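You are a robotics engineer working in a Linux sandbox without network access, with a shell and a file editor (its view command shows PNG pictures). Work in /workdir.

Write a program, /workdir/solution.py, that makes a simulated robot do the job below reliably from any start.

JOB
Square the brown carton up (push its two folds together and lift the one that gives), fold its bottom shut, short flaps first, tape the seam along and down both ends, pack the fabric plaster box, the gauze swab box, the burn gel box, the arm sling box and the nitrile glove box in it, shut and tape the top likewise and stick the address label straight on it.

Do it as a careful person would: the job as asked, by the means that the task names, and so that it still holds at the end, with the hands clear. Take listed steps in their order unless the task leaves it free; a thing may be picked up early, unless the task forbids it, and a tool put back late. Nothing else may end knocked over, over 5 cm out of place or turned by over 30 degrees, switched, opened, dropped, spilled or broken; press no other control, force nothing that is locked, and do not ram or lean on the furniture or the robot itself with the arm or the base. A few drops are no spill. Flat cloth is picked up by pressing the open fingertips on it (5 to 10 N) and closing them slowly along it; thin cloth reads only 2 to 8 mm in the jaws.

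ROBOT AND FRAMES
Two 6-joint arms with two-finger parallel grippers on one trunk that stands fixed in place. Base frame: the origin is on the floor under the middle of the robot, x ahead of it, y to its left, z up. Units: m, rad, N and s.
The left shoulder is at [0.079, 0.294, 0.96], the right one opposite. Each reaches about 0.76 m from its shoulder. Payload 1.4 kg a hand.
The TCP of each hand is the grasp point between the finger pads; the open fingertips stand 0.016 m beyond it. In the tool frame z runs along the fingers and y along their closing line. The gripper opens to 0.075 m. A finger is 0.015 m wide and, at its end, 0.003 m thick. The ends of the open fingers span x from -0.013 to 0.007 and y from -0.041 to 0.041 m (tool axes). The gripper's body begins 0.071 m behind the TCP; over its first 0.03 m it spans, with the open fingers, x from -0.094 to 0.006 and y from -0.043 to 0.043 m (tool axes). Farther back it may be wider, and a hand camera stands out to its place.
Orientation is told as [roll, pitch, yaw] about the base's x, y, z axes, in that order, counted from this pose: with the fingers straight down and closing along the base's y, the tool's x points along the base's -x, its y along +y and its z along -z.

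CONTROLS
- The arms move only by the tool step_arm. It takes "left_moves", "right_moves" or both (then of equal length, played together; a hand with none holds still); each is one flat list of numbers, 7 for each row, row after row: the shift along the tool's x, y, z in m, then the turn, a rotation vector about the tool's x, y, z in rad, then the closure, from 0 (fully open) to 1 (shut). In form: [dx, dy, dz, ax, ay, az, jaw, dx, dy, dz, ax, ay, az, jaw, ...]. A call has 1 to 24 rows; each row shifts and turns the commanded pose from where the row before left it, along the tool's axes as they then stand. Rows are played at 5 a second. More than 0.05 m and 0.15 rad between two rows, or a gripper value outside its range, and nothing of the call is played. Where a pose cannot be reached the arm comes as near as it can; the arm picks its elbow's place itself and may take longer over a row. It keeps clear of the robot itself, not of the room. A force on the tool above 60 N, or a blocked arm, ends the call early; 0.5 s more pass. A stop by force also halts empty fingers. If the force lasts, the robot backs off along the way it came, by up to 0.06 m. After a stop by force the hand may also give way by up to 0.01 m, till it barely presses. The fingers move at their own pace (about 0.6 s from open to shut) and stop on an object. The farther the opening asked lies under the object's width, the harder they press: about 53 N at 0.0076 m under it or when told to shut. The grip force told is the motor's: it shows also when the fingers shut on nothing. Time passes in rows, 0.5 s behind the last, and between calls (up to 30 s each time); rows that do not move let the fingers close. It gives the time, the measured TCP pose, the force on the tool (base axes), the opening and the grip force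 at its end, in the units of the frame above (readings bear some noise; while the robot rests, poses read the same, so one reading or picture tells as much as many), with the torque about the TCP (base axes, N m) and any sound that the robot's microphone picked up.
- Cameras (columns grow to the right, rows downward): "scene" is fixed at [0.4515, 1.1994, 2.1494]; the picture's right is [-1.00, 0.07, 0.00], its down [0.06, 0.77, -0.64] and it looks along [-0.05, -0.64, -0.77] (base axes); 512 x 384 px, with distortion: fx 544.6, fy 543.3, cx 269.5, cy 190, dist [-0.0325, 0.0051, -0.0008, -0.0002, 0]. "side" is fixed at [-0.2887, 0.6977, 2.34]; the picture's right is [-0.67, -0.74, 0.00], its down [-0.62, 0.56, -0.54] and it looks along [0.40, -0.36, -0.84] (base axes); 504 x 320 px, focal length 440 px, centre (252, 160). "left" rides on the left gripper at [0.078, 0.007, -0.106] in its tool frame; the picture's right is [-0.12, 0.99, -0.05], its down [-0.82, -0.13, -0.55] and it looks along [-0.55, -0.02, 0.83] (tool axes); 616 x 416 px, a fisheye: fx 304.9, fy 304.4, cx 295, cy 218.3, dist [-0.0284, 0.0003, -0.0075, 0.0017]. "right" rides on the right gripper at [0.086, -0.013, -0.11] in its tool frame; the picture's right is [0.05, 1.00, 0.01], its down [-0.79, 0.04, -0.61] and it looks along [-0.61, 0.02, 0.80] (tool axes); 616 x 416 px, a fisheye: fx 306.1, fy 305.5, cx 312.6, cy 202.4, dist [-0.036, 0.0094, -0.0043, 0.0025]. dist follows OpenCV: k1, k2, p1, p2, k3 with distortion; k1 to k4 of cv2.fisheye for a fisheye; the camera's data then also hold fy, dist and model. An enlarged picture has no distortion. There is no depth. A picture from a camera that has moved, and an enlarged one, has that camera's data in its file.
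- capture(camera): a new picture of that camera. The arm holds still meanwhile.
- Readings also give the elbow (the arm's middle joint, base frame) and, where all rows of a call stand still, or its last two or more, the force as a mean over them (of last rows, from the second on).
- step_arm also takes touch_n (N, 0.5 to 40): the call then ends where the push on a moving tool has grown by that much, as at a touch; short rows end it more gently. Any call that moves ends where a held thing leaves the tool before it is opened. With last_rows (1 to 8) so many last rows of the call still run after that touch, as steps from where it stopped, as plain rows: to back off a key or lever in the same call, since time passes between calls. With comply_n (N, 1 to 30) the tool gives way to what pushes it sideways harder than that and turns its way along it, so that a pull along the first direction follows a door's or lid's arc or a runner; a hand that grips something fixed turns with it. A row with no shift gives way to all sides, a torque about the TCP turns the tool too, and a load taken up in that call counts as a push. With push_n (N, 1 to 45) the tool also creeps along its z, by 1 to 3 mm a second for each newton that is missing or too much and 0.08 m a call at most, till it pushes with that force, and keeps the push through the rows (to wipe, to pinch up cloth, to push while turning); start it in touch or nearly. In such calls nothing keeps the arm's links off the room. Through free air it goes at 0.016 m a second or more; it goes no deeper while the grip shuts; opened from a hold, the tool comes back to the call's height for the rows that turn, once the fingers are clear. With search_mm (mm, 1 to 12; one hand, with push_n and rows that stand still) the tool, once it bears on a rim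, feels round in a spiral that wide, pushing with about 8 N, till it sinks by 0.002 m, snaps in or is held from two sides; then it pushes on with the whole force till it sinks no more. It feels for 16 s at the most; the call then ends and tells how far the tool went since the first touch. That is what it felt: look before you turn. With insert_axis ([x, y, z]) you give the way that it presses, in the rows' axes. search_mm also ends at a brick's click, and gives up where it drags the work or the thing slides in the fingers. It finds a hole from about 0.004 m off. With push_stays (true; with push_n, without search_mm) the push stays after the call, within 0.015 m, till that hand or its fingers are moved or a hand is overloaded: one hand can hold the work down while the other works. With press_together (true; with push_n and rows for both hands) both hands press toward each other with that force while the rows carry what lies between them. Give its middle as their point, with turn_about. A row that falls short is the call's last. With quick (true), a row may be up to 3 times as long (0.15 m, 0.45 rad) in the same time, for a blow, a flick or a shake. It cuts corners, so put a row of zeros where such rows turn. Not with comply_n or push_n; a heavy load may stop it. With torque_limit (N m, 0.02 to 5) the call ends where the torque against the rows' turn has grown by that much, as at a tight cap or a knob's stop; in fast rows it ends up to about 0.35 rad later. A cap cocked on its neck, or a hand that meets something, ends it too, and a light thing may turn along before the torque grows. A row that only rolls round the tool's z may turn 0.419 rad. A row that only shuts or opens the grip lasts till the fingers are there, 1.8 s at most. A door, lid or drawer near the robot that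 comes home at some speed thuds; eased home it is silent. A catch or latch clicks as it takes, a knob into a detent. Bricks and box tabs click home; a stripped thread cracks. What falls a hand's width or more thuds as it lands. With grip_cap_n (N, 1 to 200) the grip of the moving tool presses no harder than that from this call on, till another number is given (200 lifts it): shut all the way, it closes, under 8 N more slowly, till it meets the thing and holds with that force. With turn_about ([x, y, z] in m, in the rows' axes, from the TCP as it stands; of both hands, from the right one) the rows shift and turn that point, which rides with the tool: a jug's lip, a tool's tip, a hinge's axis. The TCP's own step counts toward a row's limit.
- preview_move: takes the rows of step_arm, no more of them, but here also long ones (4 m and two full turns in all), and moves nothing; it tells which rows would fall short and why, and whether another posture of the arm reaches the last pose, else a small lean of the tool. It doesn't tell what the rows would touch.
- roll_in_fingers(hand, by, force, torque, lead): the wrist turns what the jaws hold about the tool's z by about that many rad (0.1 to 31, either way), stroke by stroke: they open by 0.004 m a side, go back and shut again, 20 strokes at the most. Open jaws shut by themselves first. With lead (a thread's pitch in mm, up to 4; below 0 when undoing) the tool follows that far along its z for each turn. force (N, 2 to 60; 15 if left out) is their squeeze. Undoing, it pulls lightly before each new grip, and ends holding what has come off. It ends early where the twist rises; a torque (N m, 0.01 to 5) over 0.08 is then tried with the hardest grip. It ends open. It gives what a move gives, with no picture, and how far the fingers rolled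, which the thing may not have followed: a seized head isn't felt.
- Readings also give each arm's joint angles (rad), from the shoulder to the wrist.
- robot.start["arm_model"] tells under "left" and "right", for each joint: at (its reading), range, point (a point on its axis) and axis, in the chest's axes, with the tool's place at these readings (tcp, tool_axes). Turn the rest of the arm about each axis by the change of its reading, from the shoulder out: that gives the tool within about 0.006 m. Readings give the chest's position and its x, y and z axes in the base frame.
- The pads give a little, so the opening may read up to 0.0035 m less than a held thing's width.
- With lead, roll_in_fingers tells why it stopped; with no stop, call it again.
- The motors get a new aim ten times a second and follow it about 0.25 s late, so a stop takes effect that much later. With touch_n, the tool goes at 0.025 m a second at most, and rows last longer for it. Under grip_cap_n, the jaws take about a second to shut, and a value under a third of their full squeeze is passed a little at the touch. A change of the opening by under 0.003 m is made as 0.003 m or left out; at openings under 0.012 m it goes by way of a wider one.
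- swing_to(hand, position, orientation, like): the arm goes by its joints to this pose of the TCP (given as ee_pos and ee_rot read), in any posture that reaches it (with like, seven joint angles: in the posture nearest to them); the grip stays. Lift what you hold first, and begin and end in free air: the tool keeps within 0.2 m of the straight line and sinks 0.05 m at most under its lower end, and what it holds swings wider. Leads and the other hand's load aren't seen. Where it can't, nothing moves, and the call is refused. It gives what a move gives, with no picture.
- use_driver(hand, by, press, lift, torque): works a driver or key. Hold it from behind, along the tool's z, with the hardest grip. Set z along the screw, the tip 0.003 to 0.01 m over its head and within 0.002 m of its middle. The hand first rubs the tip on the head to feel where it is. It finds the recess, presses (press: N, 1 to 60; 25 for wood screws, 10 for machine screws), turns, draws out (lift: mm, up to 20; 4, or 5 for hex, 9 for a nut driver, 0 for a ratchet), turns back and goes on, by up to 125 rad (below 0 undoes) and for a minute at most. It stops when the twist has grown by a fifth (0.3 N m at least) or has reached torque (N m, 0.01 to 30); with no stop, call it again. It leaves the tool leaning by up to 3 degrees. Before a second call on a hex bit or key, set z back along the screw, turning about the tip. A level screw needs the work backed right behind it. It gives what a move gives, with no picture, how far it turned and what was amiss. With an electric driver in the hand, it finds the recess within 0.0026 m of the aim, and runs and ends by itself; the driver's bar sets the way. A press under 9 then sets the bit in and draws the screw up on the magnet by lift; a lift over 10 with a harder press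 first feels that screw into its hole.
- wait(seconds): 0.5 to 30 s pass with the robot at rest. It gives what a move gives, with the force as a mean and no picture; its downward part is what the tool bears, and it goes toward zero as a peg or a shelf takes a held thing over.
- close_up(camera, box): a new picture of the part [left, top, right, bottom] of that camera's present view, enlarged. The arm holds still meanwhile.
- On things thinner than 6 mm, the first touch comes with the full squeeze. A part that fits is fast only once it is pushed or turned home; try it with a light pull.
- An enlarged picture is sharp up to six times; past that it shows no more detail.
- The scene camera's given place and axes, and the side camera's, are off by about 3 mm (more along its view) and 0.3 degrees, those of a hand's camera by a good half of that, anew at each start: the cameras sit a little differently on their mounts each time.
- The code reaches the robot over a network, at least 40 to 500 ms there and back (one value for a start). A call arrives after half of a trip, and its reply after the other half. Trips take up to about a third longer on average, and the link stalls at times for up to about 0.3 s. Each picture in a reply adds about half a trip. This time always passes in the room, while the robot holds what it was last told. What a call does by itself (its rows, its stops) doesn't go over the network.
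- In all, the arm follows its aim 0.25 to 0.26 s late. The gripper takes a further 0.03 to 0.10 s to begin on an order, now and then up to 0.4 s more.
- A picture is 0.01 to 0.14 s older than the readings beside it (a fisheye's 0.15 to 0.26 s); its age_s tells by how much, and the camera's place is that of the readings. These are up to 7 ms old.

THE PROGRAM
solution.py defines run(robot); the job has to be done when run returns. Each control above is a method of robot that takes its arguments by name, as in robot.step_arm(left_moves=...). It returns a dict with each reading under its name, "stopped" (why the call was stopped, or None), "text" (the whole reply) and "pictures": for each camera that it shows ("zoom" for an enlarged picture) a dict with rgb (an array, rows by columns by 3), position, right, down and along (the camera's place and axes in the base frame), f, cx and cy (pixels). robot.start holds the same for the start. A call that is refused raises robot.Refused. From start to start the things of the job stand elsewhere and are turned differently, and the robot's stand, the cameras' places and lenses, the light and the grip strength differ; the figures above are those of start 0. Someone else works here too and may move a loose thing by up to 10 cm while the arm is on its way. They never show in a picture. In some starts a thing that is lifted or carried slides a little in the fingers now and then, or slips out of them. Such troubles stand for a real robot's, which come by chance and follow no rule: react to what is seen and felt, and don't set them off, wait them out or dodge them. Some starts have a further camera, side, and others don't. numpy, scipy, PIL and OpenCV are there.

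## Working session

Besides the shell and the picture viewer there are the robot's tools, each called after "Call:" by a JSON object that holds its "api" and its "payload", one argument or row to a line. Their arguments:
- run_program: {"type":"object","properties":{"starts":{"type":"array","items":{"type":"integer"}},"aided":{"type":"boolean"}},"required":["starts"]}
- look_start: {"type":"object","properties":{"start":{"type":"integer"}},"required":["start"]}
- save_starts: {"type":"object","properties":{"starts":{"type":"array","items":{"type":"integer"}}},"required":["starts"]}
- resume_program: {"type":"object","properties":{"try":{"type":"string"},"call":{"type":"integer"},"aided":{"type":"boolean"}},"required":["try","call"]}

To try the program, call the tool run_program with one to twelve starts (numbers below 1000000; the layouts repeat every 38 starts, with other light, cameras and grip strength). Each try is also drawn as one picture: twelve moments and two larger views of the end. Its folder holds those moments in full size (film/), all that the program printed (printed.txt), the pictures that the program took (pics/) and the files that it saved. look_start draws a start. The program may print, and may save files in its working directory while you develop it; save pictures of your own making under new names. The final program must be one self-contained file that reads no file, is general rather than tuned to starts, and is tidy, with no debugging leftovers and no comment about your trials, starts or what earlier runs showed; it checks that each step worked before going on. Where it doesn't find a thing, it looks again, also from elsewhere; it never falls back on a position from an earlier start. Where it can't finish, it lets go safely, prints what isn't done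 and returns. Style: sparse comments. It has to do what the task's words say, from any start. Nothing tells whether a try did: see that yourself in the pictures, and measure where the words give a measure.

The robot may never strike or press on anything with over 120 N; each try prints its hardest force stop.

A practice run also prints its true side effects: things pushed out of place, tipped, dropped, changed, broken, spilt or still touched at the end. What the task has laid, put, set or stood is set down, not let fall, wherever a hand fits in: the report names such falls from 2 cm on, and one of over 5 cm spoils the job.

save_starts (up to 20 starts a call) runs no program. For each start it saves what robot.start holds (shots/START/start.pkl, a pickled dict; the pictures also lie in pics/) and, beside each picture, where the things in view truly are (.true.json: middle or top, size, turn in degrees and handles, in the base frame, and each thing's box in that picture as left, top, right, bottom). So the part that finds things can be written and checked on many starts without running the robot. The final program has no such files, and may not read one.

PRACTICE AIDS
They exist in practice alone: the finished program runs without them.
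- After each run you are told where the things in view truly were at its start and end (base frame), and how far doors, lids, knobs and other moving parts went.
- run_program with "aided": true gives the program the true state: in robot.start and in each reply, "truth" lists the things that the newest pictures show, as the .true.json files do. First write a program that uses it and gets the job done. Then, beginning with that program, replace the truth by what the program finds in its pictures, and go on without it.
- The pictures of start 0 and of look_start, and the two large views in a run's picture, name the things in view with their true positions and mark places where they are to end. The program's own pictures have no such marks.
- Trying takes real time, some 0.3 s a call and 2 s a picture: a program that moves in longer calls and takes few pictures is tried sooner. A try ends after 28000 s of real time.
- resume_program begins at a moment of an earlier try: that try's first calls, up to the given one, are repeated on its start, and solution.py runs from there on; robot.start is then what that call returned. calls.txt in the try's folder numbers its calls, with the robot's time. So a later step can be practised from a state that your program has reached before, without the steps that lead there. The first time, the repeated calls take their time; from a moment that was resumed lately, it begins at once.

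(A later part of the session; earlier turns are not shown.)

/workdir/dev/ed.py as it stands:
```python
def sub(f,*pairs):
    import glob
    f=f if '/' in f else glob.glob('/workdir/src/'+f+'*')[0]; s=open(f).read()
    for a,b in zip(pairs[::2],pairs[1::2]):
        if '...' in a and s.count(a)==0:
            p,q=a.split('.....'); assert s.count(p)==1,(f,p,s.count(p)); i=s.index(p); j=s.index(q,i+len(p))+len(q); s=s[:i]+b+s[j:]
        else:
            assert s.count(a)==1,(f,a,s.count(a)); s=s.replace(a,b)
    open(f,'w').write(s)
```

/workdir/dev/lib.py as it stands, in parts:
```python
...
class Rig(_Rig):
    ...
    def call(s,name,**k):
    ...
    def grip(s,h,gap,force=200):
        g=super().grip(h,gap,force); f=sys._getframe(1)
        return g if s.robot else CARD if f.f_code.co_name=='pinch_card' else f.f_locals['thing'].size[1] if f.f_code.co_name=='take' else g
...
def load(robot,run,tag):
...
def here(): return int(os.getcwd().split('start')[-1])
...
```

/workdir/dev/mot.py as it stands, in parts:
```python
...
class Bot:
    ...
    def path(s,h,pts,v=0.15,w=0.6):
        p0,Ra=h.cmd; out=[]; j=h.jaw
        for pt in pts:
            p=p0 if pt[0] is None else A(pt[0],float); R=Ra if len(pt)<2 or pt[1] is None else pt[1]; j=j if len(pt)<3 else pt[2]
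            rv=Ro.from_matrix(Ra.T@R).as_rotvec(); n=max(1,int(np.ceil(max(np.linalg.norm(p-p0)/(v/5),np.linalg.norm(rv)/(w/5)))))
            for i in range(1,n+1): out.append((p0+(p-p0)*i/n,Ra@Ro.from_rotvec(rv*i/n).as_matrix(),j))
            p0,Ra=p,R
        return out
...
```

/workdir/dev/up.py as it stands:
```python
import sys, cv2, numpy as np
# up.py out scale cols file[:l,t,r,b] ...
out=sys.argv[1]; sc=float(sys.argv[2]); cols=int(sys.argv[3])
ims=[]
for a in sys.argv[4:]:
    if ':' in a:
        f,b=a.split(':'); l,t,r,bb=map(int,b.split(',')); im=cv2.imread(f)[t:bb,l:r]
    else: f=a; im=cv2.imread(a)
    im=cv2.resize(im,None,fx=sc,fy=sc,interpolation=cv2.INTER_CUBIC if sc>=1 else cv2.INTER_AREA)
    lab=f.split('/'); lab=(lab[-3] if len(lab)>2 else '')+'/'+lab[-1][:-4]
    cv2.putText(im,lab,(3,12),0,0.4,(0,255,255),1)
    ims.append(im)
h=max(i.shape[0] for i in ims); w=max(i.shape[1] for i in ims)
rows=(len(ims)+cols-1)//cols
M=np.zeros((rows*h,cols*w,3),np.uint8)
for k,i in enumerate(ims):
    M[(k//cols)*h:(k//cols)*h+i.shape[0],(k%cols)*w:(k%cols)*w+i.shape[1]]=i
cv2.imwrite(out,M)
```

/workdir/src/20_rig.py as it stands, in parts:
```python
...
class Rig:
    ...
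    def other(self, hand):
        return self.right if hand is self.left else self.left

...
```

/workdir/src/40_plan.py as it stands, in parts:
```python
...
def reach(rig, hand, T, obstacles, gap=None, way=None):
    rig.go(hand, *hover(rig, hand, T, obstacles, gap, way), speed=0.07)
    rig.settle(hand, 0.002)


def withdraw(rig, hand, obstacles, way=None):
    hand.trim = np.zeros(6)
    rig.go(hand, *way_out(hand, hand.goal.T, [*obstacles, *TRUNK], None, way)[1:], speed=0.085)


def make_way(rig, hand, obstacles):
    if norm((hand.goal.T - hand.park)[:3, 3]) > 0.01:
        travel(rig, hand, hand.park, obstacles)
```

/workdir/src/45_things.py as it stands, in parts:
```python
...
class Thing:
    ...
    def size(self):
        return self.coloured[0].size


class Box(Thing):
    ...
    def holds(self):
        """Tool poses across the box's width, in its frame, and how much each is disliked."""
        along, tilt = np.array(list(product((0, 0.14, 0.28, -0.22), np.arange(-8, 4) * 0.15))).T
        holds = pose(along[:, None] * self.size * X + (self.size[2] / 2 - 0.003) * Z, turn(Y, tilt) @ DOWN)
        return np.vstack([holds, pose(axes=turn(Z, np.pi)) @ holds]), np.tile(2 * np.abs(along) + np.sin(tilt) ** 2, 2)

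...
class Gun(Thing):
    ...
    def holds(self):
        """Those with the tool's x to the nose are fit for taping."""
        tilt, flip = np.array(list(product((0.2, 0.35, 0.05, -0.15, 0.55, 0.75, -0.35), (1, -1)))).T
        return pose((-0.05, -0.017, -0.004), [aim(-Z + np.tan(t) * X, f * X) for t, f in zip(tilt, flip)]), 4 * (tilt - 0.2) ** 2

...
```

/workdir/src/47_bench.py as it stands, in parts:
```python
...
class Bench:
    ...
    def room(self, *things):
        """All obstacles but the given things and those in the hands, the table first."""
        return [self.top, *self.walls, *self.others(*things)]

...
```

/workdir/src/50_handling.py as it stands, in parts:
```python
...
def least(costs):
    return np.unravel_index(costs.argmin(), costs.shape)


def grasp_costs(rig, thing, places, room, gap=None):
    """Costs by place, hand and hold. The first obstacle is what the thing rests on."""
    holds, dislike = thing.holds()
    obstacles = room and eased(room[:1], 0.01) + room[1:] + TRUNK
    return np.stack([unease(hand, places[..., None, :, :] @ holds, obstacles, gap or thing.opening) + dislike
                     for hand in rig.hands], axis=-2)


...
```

```bash
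cd /workdir && cat solution.py && cat dev/sol && cat dev/main.py && cat runs/108_start56/printed.txt | tail -60
```

```text
import os,sys
for k in ("OMP_NUM_THREADS","OPENBLAS_NUM_THREADS"): os.environ[k]="1"
sys.path.insert(0,"/workdir/dev")
from main import *
def run(robot):
    b,w,lay=load(robot,'098_start%d'%here(),'0'); R=np.random.default_rng(0)
    for box in w.boxes:
        c=grasp_costs(b,box,box.T,w.room(box))
        if c.min()>100: continue
        k=least(c); h,hold=b.hands[k[0]],box.holds()[0][k[1]]
        make_way(b,b.other(h),w.room()); reach(b,h,box.T@hold,w.room(),box.opening); b.heard=''
        def jaw(gaps,cap=200):
            r=b.call('step_arm',**{h.name+'_moves':[x for g in gaps for x in (0,0,0,0,0,0,1-g/.075)]},grip_cap_n=cap)
            return r[h.name+'_finger_force']
        def probe():
            g=box.size[1]+R.uniform(0,.002); n=0
            while n<12 and 'crack' not in b.heard:
                f=jaw([g+.008,g]); n+=1
                if f>2.3: break
                g-=.0006
            return '%.1f/%d'%(f,n)
        def capped(c):
            jaw([box.size[1]+R.uniform(.008,.014)]); return '%.0f'%jaw([0,0,0],c)
        out=[]
        for name,fn,n in (('probe',probe,5),('c1',lambda:capped(1),12),('c2',lambda:capped(2),10),('c3',lambda:capped(3),10),('c5',lambda:capped(5),10)):
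            out.append(name)
            for _ in range(n):
                out.append(fn())
                if 'crack' in b.heard: break
            if 'crack' in b.heard: out.append('CRACK'); break
        print(box.name[:6],*out)
        b.grip(h,box.opening); withdraw(b,h,w.room())
#!/bin/sh
# usage: sol ['resume=("082",5),upto=9']
printf 'import os,sys\nfor k in ("OMP_NUM_THREADS","OPENBLAS_NUM_THREADS"): os.environ[k]="1"\nsys.path.insert(0,"/workdir/dev")\nfrom main import *\ndef run(robot): main(robot,%s)\n' "$1" > /workdir/solution.py
cd /tmp && python3 /workdir/solution.py && echo import ok
from lib import *
import lib
TN={'tape gun':'red tape gun','label feeder':'address label'}
LAST=[]
lib.DEBUG=lambda w,views,thing,found,support,share: LAST.append((views,thing,found,support,share))
def err(a,c):
    d=mm((a.T-c.T)[:3,3]); r=np.degrees(log(a.T[:3,:3]@c.T[:3,:3].T)).round().astype(int)
    return '%d,%d,%d/%d'%(*d,r[2])+('(%d,%d)'%tuple(r[:2]) if np.abs(r[:2]).max()>1 else '')
_glance=Bench.glance
def glance(s,*guesses,spread=None):
    b=s.rig; b.fresh=[]; KEEP[0]=1; LAST.clear(); t0=time.process_time()
    r=_glance(s,*guesses,spread=spread); KEEP[0]=0
    views,_,f,sup,sh=next((x for x in LAST if x[2] is r),LAST[-1]); txt=''
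    if isinstance(f,Carton):
        txt=folds(f)
        if sum(n.endswith('flap') for n in set(b.fresh))>=2:
            c=true_carton(b,False); txt+=' ERR '+err(f,c)+' sh%d '%np.degrees(c.shear)+' '.join('%s%s=%d'%(n[0],'bt'[e>0],np.degrees(a)) for (n,e),a in c.folds.items() if abs(a-f.folds.get((n,e),0))>.09 and any(n in x and ('top' if e>0 else 'bottom') in x for x in b.fresh))
    elif TN.get(f.name,f.name) in b.fresh:
        t=b.T[TN.get(f.name,f.name)]; txt='ERR %s/%d tilt%s'%(mm(f.T[:3,3]-t['centre']),np.degrees(wrap(yaw_of(f.T[:,0])-rad(t['yaw']),FLAT)),t.get('tilt'))
    say(b.n,'SEE' if r else 'MISS',f.name[:7],callers().replace('find:','').split('<',1)[-1] if 'find:' in callers()[:5] else callers().rsplit('<',1)[0],''.join(v.name[:2] for v in views),'%d/%d'%(sup*100,sh*100),'d',err(f,guesses[0]),txt)
    os.makedirs('fit',exist_ok=True)
    if views: grid([overlay(v,f.shape(),360,s.others(f)) for v in views],4,'fit/%d.jpg'%b.n); pickle.dump(([lean(v) for v in views],guesses,spread,s.others(f),f),open('fit/%d.pkl'%b.n,'wb'))
    return r
_gauge=Bench.gauge
def gauge(s,fl):
    b=s.rig; b.fresh=[]; KEEP[0]=1; r=_gauge(s,fl); KEEP[0]=0
    say(b.n,'GAUGE',callers().split('<')[0],*['%s%s=%d(%s)'%(n[0],'bt'[e>0],np.degrees(a),''.join('%d%s'%(t['now'],'?'*(t['name'] not in b.fresh)) for k,t in b.T.items() if k.startswith(n) and k.endswith('flap') and ('top' in k)==(e>0))) for (n,e),a in zip(fl,r)]); return r
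Bench.gauge=gauge
def lean(v):
    import copy; v=copy.copy(v); v.__dict__.pop('tones',None); return v
Bench.glance=glance
_let=lib.let_go
def let_go(b,w):
    e=sys.exception(); say(b.n,'TROUBLE',e,where(e)); print(' ',b.n,where(e)[:70]); b.snap(w.carton.T[:3,3],.35); _let(b,w)
lib.let_go=let_go
_roll=Strip.roll
def roll(s,*a): n=s.rig.n; ok=_roll(s,*a); say(s.rig.n,'roll',a[0],ok,s.rig.n-n,'calls off',mm(s.off)); return ok
Strip.roll=roll
def main(robot,resume=None,upto=99):
    t0=time.time(); words='survey'; k0=0
    try:
        if resume: k0=resume[1]; b,w,lay=load(robot,resume[0],str(k0))
        else:
            b=Rig(robot); views,P=survey(b); b.save('cal'); pickle.dump(([lean(v) for v in views],P),open('views.pkl','wb')); w=Bench(b,views,P); del views; LAST.clear()
        if k0==0: persist(b,w,lambda:bring_within_reach(b,w)); lay=Layout(b,w)
        say('layout',*[gs(T) for T in (lay.folding[-1],lay.taping[-1],lay.folding[1],lay.taping[1],lay.rest)])
        for k,(words,step) in list(enumerate(steps_of(b,w,lay)))[k0:]:
            b.save(str(k),w,lay); say('== %d %s call %d t=%d real %d cpu %d'%(k,words,b.n,b.t,time.time()-t0,time.process_time()),*NOTES); NOTES.clear()
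            if k>=upto: break
            persist(b,w,step)
        import resource; print('DONE',b.n,'calls',round(time.time()-t0),'s',resource.getrusage(0).ru_maxrss>>10,'MB')
    except Failed as e: print('FAILED',words,b.n,e,where(e)); say('FAILED',e,where(e),tried(),*NOTES)
nitril probe 5.3/3 5.7/3 2.9/4 5.6/4 0.0/7 CRACK
arm sl probe 5.0/3 2.4/3 2.8/4 0.0/3 CRACK
burn g probe 2.5/4 6.2/4 2.6/3 3.2/6 15.0/3 CRACK
fabric probe 2.6/5 3.6/3 4.9/5 3.6/6 6.0/5 c1 15 CRACK
gauze  probe 2.5/3 3.0/3 2.7/5 4.1/5 2.8/6 c1 0 4 4 1 3 2 5 1 4 2 4 2 c2 4 3 3 5 CRACK
```

```bash
cd /workdir && cat > solution.py <<'EOF'
import os,sys
for k in ("OMP_NUM_THREADS","OPENBLAS_NUM_THREADS"): os.environ[k]="1"
sys.path.insert(0,"/workdir/dev")
from main import *
def run(robot):
    b,w,lay=load(robot,'098_start%d'%here(),'0'); R=np.random.default_rng(0); first=True
    for box in w.boxes:
        c=grasp_costs(b,box,box.T,w.room(box))
        if c.min()>100: continue
        k=least(c); h,hold=b.hands[k[0]],box.holds()[0][k[1]]
        make_way(b,b.other(h),w.room()); reach(b,h,box.T@hold,w.room(),box.opening); b.heard=''
        def jaw(gaps,cap=200):
            r=b.call('step_arm',**{h.name+'_moves':[x for g in gaps for x in (0,0,0,0,0,0,1-g/.075)]},grip_cap_n=cap)
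            return r[h.name+'_finger_force']
        if first:
            first=False; o=[]
            for d in (.004,.006,.008,.012,.02):
                o=[]
                for _ in range(8):
                    g=box.size[1]+.004+R.uniform(0,.002); jaw([g+d,g+d,g,g]); o.append('%.1f'%((h.gap-g)*1e3))
                print(d,*o)
        def probe():
            g=box.size[1]+R.uniform(0,.001); n=0; t=0; log=[]
            while n<12 and 'crack' not in b.heard:
                for _ in range(8):
                    jaw([g+.012,g+.003]); t+=1
                    if abs(h.gap-g-.003)<.0004: break
                f=jaw([g+.0015,g+.00005]); n+=1
                if f>2.8: break
                g-=.0005
            return '%.0f/%.1f/%d'%(f,(g-box.size[1])*1e3,t-n)
        out=[]
        for _ in range(14):
            out.append(probe())
            if 'crack' in b.heard: out.append('CRACK'); break
        print(box.name[:6],*out)
        b.grip(h,box.opening); withdraw(b,h,w.room())
EOF
cd /tmp && python3 /workdir/solution.py
```

```text
(no output)
```

Call:
{"api": "resume_program", "payload": {
  "try": "098_start56",
  "call": 66,
  "aided": true
}}

```text
start 56: the program ran to its end; ended at 1293 s after 750 calls; force stops 0; side effects: rc plasters broken; rc swabs broken; rc burn gel broken; rc sling broken; picture: runs/109_start56/film.png
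truly, at the start (base frame, m): brown carton middle [0.392, 0.218, 0.747], turned -71.0 degrees; fabric plaster box middle [0.274, 0.37, 0.757], turned -168.0 degrees; brown carton inside top [0.35, 0.203, 0.823], turned -71.0 degrees; gauze swab box middle [0.685, -0.18, 0.763], turned 3.0 degrees; burn gel box middle [0.318, 0.488, 0.759], turned 90.0 degrees; arm sling box middle [0.524, -0.27, 0.759], turned -15.0 degrees; nitrile glove box middle [0.25, 0.49, 0.76], turned -78.0 degrees; address label middle [0.501, 0.555, 0.82], turned -49.0 degrees; brown carton back bottom flap middle [0.357, 0.047, 0.756], turned to 0.0 degrees (shut 90.0, open 0.0); brown carton back wall middle [0.441, 0.077, 0.756], turned to 178.0 degrees (shut 90.0, open 0.0); brown carton front bottom flap middle [0.308, 0.189, 0.747], turned to 0.0 degrees (shut 90.0, open 0.0); brown carton left bottom flap middle [0.3, 0.223, 0.753], turned to 0.0 degrees (shut 90.0, open 0.0); brown carton left wall middle [0.38, 0.251, 0.753], turned to 2.0 degrees (shut 90.0, open 0.0); brown carton left top flap middle [0.461, 0.279, 0.753], turned to 0.0 degrees (shut 90.0, open 0.0); brown carton back top flap middle [0.525, 0.106, 0.756], turned to 0.0 degrees (shut 90.0, open 0.0); brown carton front top flap middle [0.476, 0.247, 0.747], turned to 0.0 degrees (shut 90.0, open 0.0)
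truly, at the end (base frame, m): brown carton middle [0.392, 0.218, 0.747], turned -71.0 degrees; fabric plaster box middle [0.274, 0.372, 0.757], turned -169.0 degrees; brown carton inside top [0.35, 0.203, 0.823], turned -71.0 degrees; gauze swab box middle [0.685, -0.185, 0.763], turned 2.0 degrees; burn gel box middle [0.317, 0.488, 0.759], turned 90.0 degrees; arm sling box middle [0.525, -0.269, 0.759], turned -15.0 degrees; nitrile glove box middle [0.25, 0.487, 0.76], turned -78.0 degrees; address label middle [0.501, 0.555, 0.82], turned -49.0 degrees; red tape gun middle [0.534, -0.088, 0.774], turned 10.0 degrees; brown carton back top flap middle [0.525, 0.106, 0.756], turned to 0.0 degrees (shut 90.0, open 0.0); brown carton back wall middle [0.441, 0.077, 0.756], turned to 178.0 degrees (shut 90.0, open 0.0); brown carton left bottom flap middle [0.3, 0.223, 0.753], turned to 0.0 degrees (shut 90.0, open 0.0); brown carton back bottom flap middle [0.357, 0.047, 0.756], turned to 0.0 degrees (shut 90.0, open 0.0); brown carton left wall middle [0.38, 0.251, 0.753], turned to 2.0 degrees (shut 90.0, open 0.0); carton leaflet middle [0.709, 0.229, 0.877], turned -75.0 degrees; label feeder middle [0.527, 0.578, 0.782], turned -49.0 degrees
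truly, parts that move: brown carton back bottom flap turns from 90 (shut) to 0 (open) degrees: 0 at the start, 0 to 0 on the way, 0 at the end; brown carton back wall turns from 90 (shut) to 0 (open) degrees: 178 at the start, 178 to 178 on the way, 178 at the end; brown carton front bottom flap turns from 90 (shut) to 0 (open) degrees: 0 at the start, 0 to 0 on the way, 0 at the end; brown carton left bottom flap turns from 90 (shut) to 0 (open) degrees: 0 at the start, 0 to 0 on the way, 0 at the end; brown carton left wall turns from 90 (shut) to 0 (open) degrees: 2 at the start, 2 to 2 on the way, 2 at the end; brown carton left top flap turns from 90 (shut) to 0 (open) degrees: 0 at the start, 0 to 0 on the way, 0 at the end; brown carton back top flap turns from 90 (shut) to 0 (open) degrees: 0 at the start, 0 to 0 on the way, 0 at the end; brown carton front top flap turns from 90 (shut) to 0 (open) degrees: 0 at the start, 0 to 0 on the way, 0 at the end
0.004 0.0 -0.1 0.3 0.4 -0.1 -0.3 0.3 0.1
0.006 0.4 -0.4 -0.1 0.4 -0.2 0.3 0.1 0.1
0.008 -0.2 0.4 -0.2 -0.4 0.4 0.2 0.2 0.2
0.012 0.3 -0.4 -0.5 -0.4 0.1 0.2 0.1 -0.4
0.02 0.1 0.1 -0.6 -0.2 -0.6 -0.3 -0.4 -0.3
nitril 3/-0.4/0 3/-0.7/4 3/-0.4/0 4/-0.7/2 4/-0.6/0 4/-0.6/5 3/-0.3/7 5/-0.4/17 3/-1.4/7 3/-1.2/6 4/-1.7/2 3/-1.3/0 6/-1.1/12 6/-1.4/7
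arm sl 3/0.3/0 5/0.2/2 4/-1.0/9 0/-0.2/0 CRACK
burn g 6/-0.3/2 7/-1.4/5 3/-2.1/14 4/-2.3/12 4/-2.4/14 3/-2.4/7 7/-2.2/11 8/-2.8/4 4/-3.8/0 8/-3.1/30 CRACK
fabric 4/-1.1/1 3/-0.9/0 5/-0.9/7 6/-1.6/8 4/-2.6/14 0/-2.5/0 CRACK
gauze  3/-1.5/21 4/-2.6/16 4/-3.4/7 2/-5.0/10 4/-4.1/13 CRACK
```

```bash
cd /workdir && cat > solution.py <<'EOF'
import os,sys
for k in ("OMP_NUM_THREADS","OPENBLAS_NUM_THREADS"): os.environ[k]="1"
sys.path.insert(0,"/workdir/dev")
from main import *
def run(robot):
    b,w,lay=load(robot,'098_start%d'%here(),'0'); R=np.random.default_rng(0); first=True
    for box in w.boxes:
        c=grasp_costs(b,box,box.T,w.room(box))
        if c.min()>100: continue
        k=least(c); h,hold=b.hands[k[0]],box.holds()[0][k[1]]
        make_way(b,b.other(h),w.room()); reach(b,h,box.T@hold,w.room(),box.opening); b.heard=''
        def jaw(gaps,cap=200):
            r=b.call('step_arm',**{h.name+'_moves':[x for g in gaps for x in (0,0,0,0,0,0,1-g/.075)]},grip_cap_n=cap)
            return r[h.name+'_finger_force']
        out=[]; g=box.size[1]-.0013
        for _ in range(8):
            jaw([g+.009]*3,3); jaw([g+.016,g+.016,g+.006,g+.006])
            f=jaw([0]*4,3); g1=h.gap; r=b.call('wait',seconds=10)
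            out.append('%.0f,%.0f/%.1f,%.1f'%(f,r[h.name+'_finger_force'],(g1-box.size[1])*1e3,(h.gap-box.size[1])*1e3))
            if 'crack' in b.heard: out.append('CRACK'); break
        print(box.name[:6],*out)
        jaw([g+.009]*3,3); b.grip(h,box.opening); withdraw(b,h,w.room())
EOF
cd /tmp && python3 /workdir/solution.py; cat /workdir/runs/106_start56/printed.txt | cut -c1-260 | head -20;  cat /workdir/runs/107_start56/printed.txt | cut -c1-260 | head -20
```

```text
2 22.1/5.5 21.8/19.7 22.1/4.4 29.1/0.0 23.0/0.0 26.9/0.0 37.8/0.0 37.8/0.0 35.0/0.0 40.9/0.1 44.0/0.1 49.0/0.0 then 33.9/0.0 22.1/14.6
  whole 22.1/5.2(1.9s)22.1/5.1 22.1/5.0(2.2s)22.1/5.2 22.1/5.4(2.7s)22.1/5.4 22.1/5.2(3.5s)22.1/5.2 22.1/5.1(3.6s)22.1/4.3 22.1/4.9(4.5s)22.1/5.6 22.1/5.2(5.1s)22.1/5.0 22.1/4.4(4.4s)22.1/5.2
5 22.1/5.3 21.8/19.7 22.1/5.5 21.8/9.2 26.0/0.1 35.0/0.0 37.8/0.0 28.0/0.1 37.5/0.1 22.1/0.0 47.0/0.0 47.3/0.6 then 26.3/0.1 22.1/5.3
  whole 22.1/5.4(1.8s)22.1/5.4 22.1/4.9(2.3s)22.1/5.0 22.1/4.2(2.4s)22.1/4.1 22.1/20.4(2.9s)22.1/5.2 22.1/4.7(3.6s)22.1/4.5 22.1/3.9(4.6s)22.1/4.1 22.1/5.0(4.5s)22.1/4.1 22.1/4.9(4.6s)22.1/5.2
7.9 22.1/19.5 22.1/9.7 22.1/0.3 28.0/0.0 22.1/9.7 26.0/0.2 22.1/14.9 32.2/0.1 44.2/0.2 38.1/0.0 51.2/0.1 50.1/0.0 then 35.3/0.0 22.1/9.2
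  whole 22.1/9.8(1.2s)22.1/10.3 22.1/10.3(2.1s)22.1/10.0 22.1/9.8(2.8s)22.1/10.0 22.1/10.3(3.5s)22.1/10.3 22.1/10.5(3.9s)22.1/10.3 22.1/10.3(4.9s)22.1/9.9 22.1/7.3(4.6s)22.1/7.4 22.1/5.3(4.4s)22.1/5.1
raise 22.1/5.4 22.1/5.5 22.1/6.0 22.1/5.2 22.1/5.6 22.1/5.6 22.1/5.5 22.1/15.2 22.1/14.5 22.1/14.7 22.1/19.8 22.1/10.7 22.1/5.4 22.1/5.1
tape g 23.0:23.0/0 22.5:22.1/0 22.0:22.1/1 21.5:22.1/5 21.0:22.1/7 20.5:22.1/8 20.0:21.8/16 19.5:21.8/20 19.0:21.8/22 18.5:21.8/25
nitril 47.7:47.9/0 47.2:47.0/0 46.7:47.0/0 46.2:45.9/0crack
arm sl 51.0:51.0/1 50.5:51.0/0 50.0:50.1/1 49.5:49.6/2 49.0:48.2/6 48.5:48.7/3 48.0:48.2/4 47.5:48.2/4 47.0:47.9/6 46.5:46.2/0crack
burn g 34.8:35.0/0 34.3:33.9/0 33.8:33.9/0 33.3:33.0/1 32.8:33.3/1 32.3:32.8/3 31.8:31.4/0crack
fabric 50.1:49.8/0 49.6:49.8/0 49.1:48.7/0 48.6:48.7/0 48.1:47.9/1 47.6:46.2/4 47.1:47.3/0 46.6:46.8/2 46.1:46.5/3 45.6:46.2/5 45.1:45.4/0crack
gauze  54.6:54.9/0 54.1:53.8/0 53.6:53.8/0 53.1:52.6/0 52.6:52.6/0 52.1:51.8/1 51.6:52.1/1 51.1:51.5/2 50.6:51.0/3 50.1:50.7/3 49.6:49.0/4 49.1:49.3/2 48.6:48.7/2 48.1:48.2/3 47.6:47.9/4 47.1:47.9/4 46.6:46.2/4crack
```

Call:
{"api": "resume_program", "payload": {
  "try": "098_start56",
  "call": 66,
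  "aided": true
}}

```text
start 56: the program ran to its end; ended at 831 s after 202 calls; force stops 0; side effects: rc gloves broken; picture: runs/110_start56/film.png
truly, at the start (base frame, m): brown carton middle [0.392, 0.218, 0.747], turned -71.0 degrees; fabric plaster box middle [0.274, 0.37, 0.757], turned -168.0 degrees; brown carton inside top [0.35, 0.203, 0.823], turned -71.0 degrees; gauze swab box middle [0.685, -0.18, 0.763], turned 3.0 degrees; burn gel box middle [0.318, 0.488, 0.759], turned 90.0 degrees; arm sling box middle [0.524, -0.27, 0.759], turned -15.0 degrees; nitrile glove box middle [0.25, 0.49, 0.76], turned -78.0 degrees; address label middle [0.501, 0.555, 0.82], turned -49.0 degrees; brown carton back bottom flap middle [0.357, 0.047, 0.756], turned to 0.0 degrees (shut 90.0, open 0.0); brown carton back wall middle [0.441, 0.077, 0.756], turned to 178.0 degrees (shut 90.0, open 0.0); brown carton front bottom flap middle [0.308, 0.189, 0.747], turned to 0.0 degrees (shut 90.0, open 0.0); brown carton left bottom flap middle [0.3, 0.223, 0.753], turned to 0.0 degrees (shut 90.0, open 0.0); brown carton left wall middle [0.38, 0.251, 0.753], turned to 2.0 degrees (shut 90.0, open 0.0); brown carton left top flap middle [0.461, 0.279, 0.753], turned to 0.0 degrees (shut 90.0, open 0.0); brown carton back top flap middle [0.525, 0.106, 0.756], turned to 0.0 degrees (shut 90.0, open 0.0); brown carton front top flap middle [0.476, 0.247, 0.747], turned to 0.0 degrees (shut 90.0, open 0.0)
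truly, at the end (base frame, m): brown carton middle [0.392, 0.218, 0.747], turned -71.0 degrees; fabric plaster box middle [0.274, 0.371, 0.757], turned -169.0 degrees; brown carton inside top [0.35, 0.203, 0.823], turned -71.0 degrees; gauze swab box middle [0.686, -0.184, 0.763], turned 2.0 degrees; burn gel box middle [0.318, 0.488, 0.759], turned 90.0 degrees; arm sling box middle [0.524, -0.271, 0.759], turned -15.0 degrees; nitrile glove box middle [0.251, 0.489, 0.76], turned -79.0 degrees; address label middle [0.501, 0.555, 0.82], turned -49.0 degrees; red tape gun middle [0.534, -0.088, 0.774], turned 10.0 degrees; brown carton back top flap middle [0.525, 0.106, 0.756], turned to 0.0 degrees (shut 90.0, open 0.0); brown carton back wall middle [0.441, 0.077, 0.756], turned to 178.0 degrees (shut 90.0, open 0.0); brown carton back bottom flap middle [0.357, 0.047, 0.756], turned to 0.0 degrees (shut 90.0, open 0.0); brown carton left bottom flap middle [0.3, 0.223, 0.753], turned to 0.0 degrees (shut 90.0, open 0.0); brown carton left wall middle [0.38, 0.251, 0.753], turned to 2.0 degrees (shut 90.0, open 0.0); carton leaflet middle [0.709, 0.229, 0.877], turned -75.0 degrees; label feeder middle [0.527, 0.578, 0.782], turned -49.0 degrees
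truly, parts that move: brown carton back bottom flap turns from 90 (shut) to 0 (open) degrees: 0 at the start, 0 to 0 on the way, 0 at the end; brown carton back wall turns from 90 (shut) to 0 (open) degrees: 178 at the start, 178 to 178 on the way, 178 at the end; brown carton front bottom flap turns from 90 (shut) to 0 (open) degrees: 0 at the start, 0 to 0 on the way, 0 at the end; brown carton left bottom flap turns from 90 (shut) to 0 (open) degrees: 0 at the start, 0 to 0 on the way, 0 at the end; brown carton left wall turns from 90 (shut) to 0 (open) degrees: 2 at the start, 2 to 2 on the way, 2 at the end; brown carton left top flap turns from 90 (shut) to 0 (open) degrees: 0 at the start, 0 to 0 on the way, 0 at the end; brown carton back top flap turns from 90 (shut) to 0 (open) degrees: 0 at the start, 0 to 0 on the way, 0 at the end; brown carton front top flap turns from 90 (shut) to 0 (open) degrees: 0 at the start, 0 to 0 on the way, 0 at the end
nitril 5,5/-0.6,-0.6 5,5/-1.5,-1.5 2,3/-0.9,-0.9 5,6/-2.3,-2.3 3,3/-2.0,-2.0 6,5/-2.6,-2.6 6,6/-3.1,-3.1 6,6/-3.7,-3.7 CRACK
arm sl 5,5/-0.0,-0.0 6,6/-0.6,-0.6 5,5/-0.6,-0.6 6,6/-1.1,-1.1 6,5/-1.1,-1.1 2,2/-0.6,-0.6 2,3/-0.8,-0.8 4,5/-0.8,-1.1
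burn g 5,5/-0.6,-0.6 5,5/-0.6,-0.6 5,5/-0.6,-0.6 5,5/-0.6,-0.6 6,6/-1.4,-1.4 6,5/-1.4,-1.4 5,5/-1.4,-1.4 2,2/-0.9,-0.9
fabric 2,2/-0.5,-0.5 5,5/-1.6,-1.6 3,2/-1.1,-1.1 2,2/-0.8,-0.8 5,4/-1.6,-1.6 2,2/-1.3,-1.3 3,3/-1.6,-1.6 3,2/-1.1,-1.1
gauze  3,3/-1.9,-1.9 4,4/-2.8,-2.8 4,4/-3.0,-3.0 4,3/-3.3,-3.3 5,5/-4.2,-4.2 4,4/-4.4,-4.4 2,3/-3.9,-3.9 3,3/-3.3,-3.3
```

```bash
cd /workdir
python3 - <<'EOF'
import sys; sys.path.insert(0,'/workdir/dev')
from ed import sub
sub('20','''    def grip(self, hand, gap, force=200):
''','''    def grip(self, hand, gap, force=200):
        if gap > hand.gap:
            self.go(hand, replace(hand.goal, gap=gap), rest=1)
''')
sub('45','OPEN_WIDTH, 5.0, np.pi / 2','OPEN_WIDTH, 3.0, np.pi / 2')
sub('50','''    if abs(rig.grip(hand, 0''','''    rig.grip(hand, thing.size[1] + 0.0047)
    if abs(rig.grip(hand, 0''')
EOF
awk '$1+0>=500 || /^==/' runs/098_start44/log.txt | cut -c1-200 | tail -32; echo; awk '$1+0>=495' runs/098_start73/log.txt | cut -c1-200 | head -40
```

```text
585 SEE fabric  seek:164<find:170 scle 31/43 d 1,5,0/1 ERR [ -19 -431   -7]/-19 tilt0
587 SEE carton pack_one:32 scri 47/51 d 0,-1,0/0 sh=86 bb=90 fb=88 lb=88 rb=89 lt=-25 ERR -2,-1,0/0 sh87 
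591 MISS fabric  confirm:174<take:42 risc 28/23 d -8,2,0/1 ERR [ -27 -429   -7]/-18 tilt0
604 SEE fabric  seek:164<find:170 scle 38/69 d 1,2,0/1 ERR [ -25 -473    4]/14 tilt0
604 TROUBLE the fabric plaster box is no longer where it was confirm:176<take:42<relay:106<passes:89<put_aside:129<fetch:141<bring:147<pack_one:39<persist:28
612 SEE carton review:198 scri 50/60 d 0,1,0/0 sh=86 bb=92 fb=84 lb=88 rb=88 lt=-25
614 GAUGE review:200 ft=-1(0?) rt=1(1?) bt=-1(-1?) lt=-25(-25?)
620 SEE carton pack_one:32 scri 51/63 d 0,0,0/0 sh=86 bb=92 fb=84 lb=88 rb=88 lt=-25
624 SEE arm sli confirm:174<take:42 sisc 76/52 d 0,1,0/-1 ERR [-2  0  0]/0 tilt0
632 SEE arm sli see_held:190<lay:58 sile 59/15 d 1,-5,0/0 ERR [ 0 -2  1]/0 tilt0
645 SEE arm sli confirm:174<take:42 sisc 75/57 d 0,0,0/-1 ERR [-2  0  0]/0 tilt0
653 SEE arm sli see_held:190<lay:58 le 75/62 d 1,0,2/0 ERR [-1 -3  0]/0 tilt8
== 14 pack the boxes call 662 t=1080 real 1500 cpu 160
664 MISS carton pack_one:32 scle 24/39 d 9,-7,1/-2 sh=86 bb=92 fb=84 lb=88 rb=89 ft=-2 lt=-25 ERR 15,30,1/6 sh87 
670 SEE carton seek:164<find:170 scle 46/50 d 0,0,-1/0 sh=86 bb=92 fb=83 lb=88 rb=88 lt=-27 ERR -1,2,4/0 sh87 
677 SEE tape gu confirm:174<take:42 lescri 60/66 d 0,1,0/0 ERR [-1  0  0]/0 tilt0
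686 MISS tape gu see_held:190<lay:58  0/0 d 0,0,0/0 
699 MISS fabric  confirm:174<take:42 risc 28/0 d 8,0,0/-1 ERR [ -16 -441    4]/21 tilt0
711 SEE fabric  seek:164<find:170 sc 52/50 d -1,2,0/0 ERR [  61 -118   -7]/-11 tilt0
711 TROUBLE the fabric plaster box is no longer where it was confirm:176<take:42<fetch:139<bring:147<pack_one:39<persist:28
719 SEE carton review:198 scri 49/56 d 0,0,-1/0 sh=86 bb=91 fb=84 lb=87 rb=88 lt=-27 rt=2 ERR -2,5,2/-1 sh90 
721 GAUGE review:200 ft=-1(0?) rt=2(1) bt=-1(-1) lt=-27(-27?)
727 SEE carton pack_one:32 scri 51/60 d 0,0,-1/0 sh=86 bb=91 fb=84 lb=87 rb=88 lt=-27 ERR -2,5,2/-1 sh90 
727 TROUBLE there is no room to reach the fabric plaster box shove:75<draw_nearer:92<free_up:117<put_aside:128<fetch:141<bring:147<pack_one:39<persist:28
735 SEE carton review:198 scri 49/55 d 0,-1,-1/0 sh=86 bb=91 fb=84 lb=87 rb=87 lt=-27 rt=2 ERR -2,4,1/-1 sh90 
737 GAUGE review:200 ft=-1(0?) rt=2(1) bt=-1(-1) lt=-27(-27?)
743 SEE carton pack_one:32 scri 50/58 d 0,0,0/0 sh=86 bb=91 fb=84 lb=87 rb=87 lt=-27 ERR -2,4,1/-1 sh90 
743 TROUBLE there is no room to reach the fabric plaster box shove:75<draw_nearer:92<free_up:117<put_aside:128<fetch:141<bring:147<pack_one:39<persist:28
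751 SEE carton review:198 scri 51/60 d 0,0,0/0 sh=86 bb=91 fb=84 lb=87 rb=89 lt=-27 ERR -2,4,0/-1 sh90 
753 GAUGE review:200 ft=-1(0?) rt=1(1) bt=-1(-1) lt=-27(-27?)
759 SEE carton pack_one:32 scri 53/56 d 0,0,0/0 sh=86 bb=91 fb=84 lb=87 rb=89 lt=-27 ERR -2,4,0/-1 sh90 
759 TROUBLE there is no room to reach the fabric plaster box shove:75<draw_nearer:92<free_up:117<put_aside:128<fetch:141<bring:147<pack_one:39<persist:28

496 SEE carton pack_one:32 scle 54/64 d 0,0,0/0 sh=88 bb=90 fb=90 lb=89 rb=90 ERR -2,1,-2/0 sh88 
500 SEE burn ge confirm:174<take:42 rile 72/63 d 0,-5,0/0 ERR [-2 -6 -4]/0 tilt0
510 SEE burn ge see_held:190<lay:58 ri 37/63 d 3,0,-3/-1 ERR [-1  1  4]/0 tilt1
523 SEE burn ge confirm:174<take:42 risc 63/70 d 4,-2,0/1 ERR [-2  0 -4]/0 tilt0
534 SEE burn ge see_held:190<lay:58 scri 61/40 d -1,0,-1/0 ERR [-1 -3 -4]/0 tilt17
545 SEE carton pack_one:32 scle 33/51 d -3,-11,0/4 sh=86 bb=90 fb=90 lb=89 rb=90 ERR -3,21,-1/-1 sh88 rt=33
551 SEE nitrile confirm:174<take:42 sisc 35/43 d -8,-2,0/6 ERR [ 15 -46  -2]/37 tilt0
555 TROUBLE the nitrile glove box was not gripped take:45<relay:106<passes:89<put_aside:129<fetch:141<bring:147<pack_one:39<persist:28
563 SEE carton review:198 scle 49/45 d 1,-19,0/1 sh=87 bb=90 fb=87 lb=89 rb=89 rt=3
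565 GAUGE review:200 ft=0(0?) rt=35(33?) bt=-1(-1?) lt=0(0?)
571 SEE carton pack_one:32 scle 54/45 d 0,0,0/0 sh=88 bb=90 fb=87 lb=89 rb=89 rt=34
575 SEE nitrile confirm:174<take:42 sisc 36/44 d -6,2,0/1 ERR [ 14 -44  -2]/43 tilt0
578 TROUBLE the nitrile glove box was not gripped take:45<relay:106<passes:89<put_aside:129<fetch:141<bring:147<pack_one:39<persist:28
586 SEE carton review:198 scle 52/32 d 0,0,0/0 sh=88 bb=91 fb=88 lb=89 rb=89 rt=34
588 GAUGE review:200 ft=0(0?) rt=34(33?) bt=-1(-1?) lt=0(0?)
594 SEE carton pack_one:32 scle 53/35 d 0,0,0/0 sh=88 bb=91 fb=88 lb=89 rb=89 rt=34
598 SEE nitrile confirm:174<take:42 sisc 34/39 d -6,0,0/1 ERR [ 13 -51  -2]/-42 tilt0
604 TROUBLE the nitrile glove box was not gripped take:45<relay:106<passes:89<put_aside:129<fetch:141<bring:147<pack_one:39<persist:28
```

```bash
cd /workdir && awk '$1+0>=500 && $1+0<=586' runs/098_start44/log.txt | cut -c1-220; dev/who 098_start44 535 548; grep -n "nitril" runs/098_start73/log.txt | cut -c1-200 | head; grep -E "SOUND|TROUBLE|TEXT" runs/098_start73/log.txt | grep -v rip | cut -c1-200 | head; python3 dev/up.py view/a.png 1 2 runs/098_start73/fit/551.jpg runs/098_start73/fit/545.jpg runs/098_start44/fit/585.jpg runs/098_start44/fit/604.jpg
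```

```text
503 SEE fabric  confirm:174<take:42 sile 66/80 d -1,1,0/0 ERR [-2  2  0]/0 tilt0
511 SEE fabric  see_held:190<lay:58 scle 73/83 d 1,-2,1/-1 ERR [0 2 1]/0 tilt0
524 SEE fabric  confirm:174<take:42 lesi 79/87 d -3,2,0/2 ERR [-3  3  1]/0 tilt0
535 SEE fabric  see_held:190<lay:58 scle 68/73 d 0,2,-1/0 ERR [ 0 -1  1]/0 tilt8
543 TEXT lay:64<bring:148<pack_one:39 stopped in row 4 (left hand): the force on the tool passed its limit at 73 N (the readings are from after the stop); the commanded pose is now the measured one
543 stopped stopped in row 4 (left hand): the force on the tool passed its limit at 73 N (the readings are from after the stop); the commanded pose is now the measured one lay:64<bring:148<pack_one:39
543 TROUBLE a move was stopped: stopped in row 4 (left hand): the force on the tool passed its limit at 73 N (the readings are from after the stop); the commanded pose is now the measured one play:214<grip:235<lay:64<bri
553 SEE carton review:198 scri 46/52 d 3,-17,0/3 sh=86 bb=90 fb=88 lb=88 rb=90
555 GAUGE review:200 ft=-1(0?) rt=1(1?) bt=-1(-1?) lt=-25(-25?)
561 MISS fabric  review:206 scle 8/0 d -1,-3,0/0 ERR [ -5 371  -6]/-20 tilt0
566 MISS fabric  seek:164<find:170 ri 28/9 d 0,-1,0/1 ERR [  45 -163   -7]/-12 tilt0
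576 MISS fabric  seek:164<find:170 scle 28/27 d -2,-3,0/1 ERR [ -86 -533   -7]/-27 tilt0
585 SEE fabric  seek:164<find:170 scle 31/43 d 1,5,0/1 ERR [ -19 -431   -7]/-19 tilt0
536 travel:149 l[417 -26 904] g46.0 F[0.4 0.1 0.7] e[-1 -3 -3]
537 reach:181 l[403 -28 810] g46.0 F[-0.3 2.7 9.5] e[-6 -2 -29]
538 reach:182 l[403 -28 809] g46.2 F[-0.1 4.7 18. ] e[-6 -2 -28]
539 reach:182 l[399 -11 803] g46.0 F[0.7 7.6 25.2] e[-2 -21 -22]
540 reach:182 l[396 -9 797] g46.0 F[1.7 10.3 29.3] e[0 -23 -16]
541 lay:61 l[396 -9 797] g46.0 F[1.6 10.5 30.3] e[0 -23 -19]
542 lay:63 l[396 -8 797] g46.0 F[1.6 10.5 30.3] e[0 -23 -19]
543 lay:64 stopped in row 4 (left hand): the force on the tool passed its limit at 73 N (the readings are from after the stop); the commanded pose is now the measured one
545 passes:89 l[371 5 771] g55.2 F[4. 3.7 23.2] e[1 1 4] r[196 -505 1023] g53.4 F[-0.1 0.3 1.6] e[-1 2 -2]
546 withdraw:187 l[342 40 968] g55.2 F[1.5 -2.8 -6.1] e[1 -3 12]
547 withdraw:187 r[196 -506 1032] g53.4 F[0. -0.2 -0.1] e[-3 3 1]
548 swing_to travel:147 
3:70 SEE nitrile confirm:174<take:42 lesi 73/53 d 0,1,0/1 ERR [-3  0 -2]/0 tilt0
4:80 SEE nitrile see_held:190<lay:58 le 55/56 d -1,1,-1/0 ERR [-4  3  0]/0 tilt1
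49:445 SEE nitrile confirm:174<take:42 scsi 71/59 d 0,-2,0/0 ERR [-3  0 -2]/0 tilt0
66:551 SEE nitrile confirm:174<take:42 sisc 35/43 d -8,-2,0/6 ERR [ 15 -46  -2]/37 tilt0
67:555 TROUBLE the nitrile glove box was not gripped take:45<relay:106<passes:89<put_aside:129<fetch:141<bring:147<pack_one:39<persist:28
71:575 SEE nitrile confirm:174<take:42 sisc 36/44 d -6,2,0/1 ERR [ 14 -44  -2]/43 tilt0
72:578 TROUBLE the nitrile glove box was not gripped take:45<relay:106<passes:89<put_aside:129<fetch:141<bring:147<pack_one:39<persist:28
76:598 SEE nitrile confirm:174<take:42 sisc 34/39 d -6,0,0/1 ERR [ 13 -51  -2]/-42 tilt0
77:604 TROUBLE the nitrile glove box was not gripped take:45<relay:106<passes:89<put_aside:129<fetch:141<bring:147<pack_one:39<persist:28
78:FAILED the nitrile glove box was not gripped take:45<relay:106<passes:89<put_aside:129<fetch:141<bring:147<pack_one:39<persist:28 
378 SOUND snap
451 TEXT travel:149<hover:176<lay:57 stopped in row 9 (left hand): the held thing left the tool; the commanded pose is now the measured one
451 TROUBLE a move was stopped: stopped in row 9 (left hand): the held thing left the tool; the commanded pose is now the measured one play:214<travel:149<hover:176<lay:57<bring:148<pack_one:39<persis
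```

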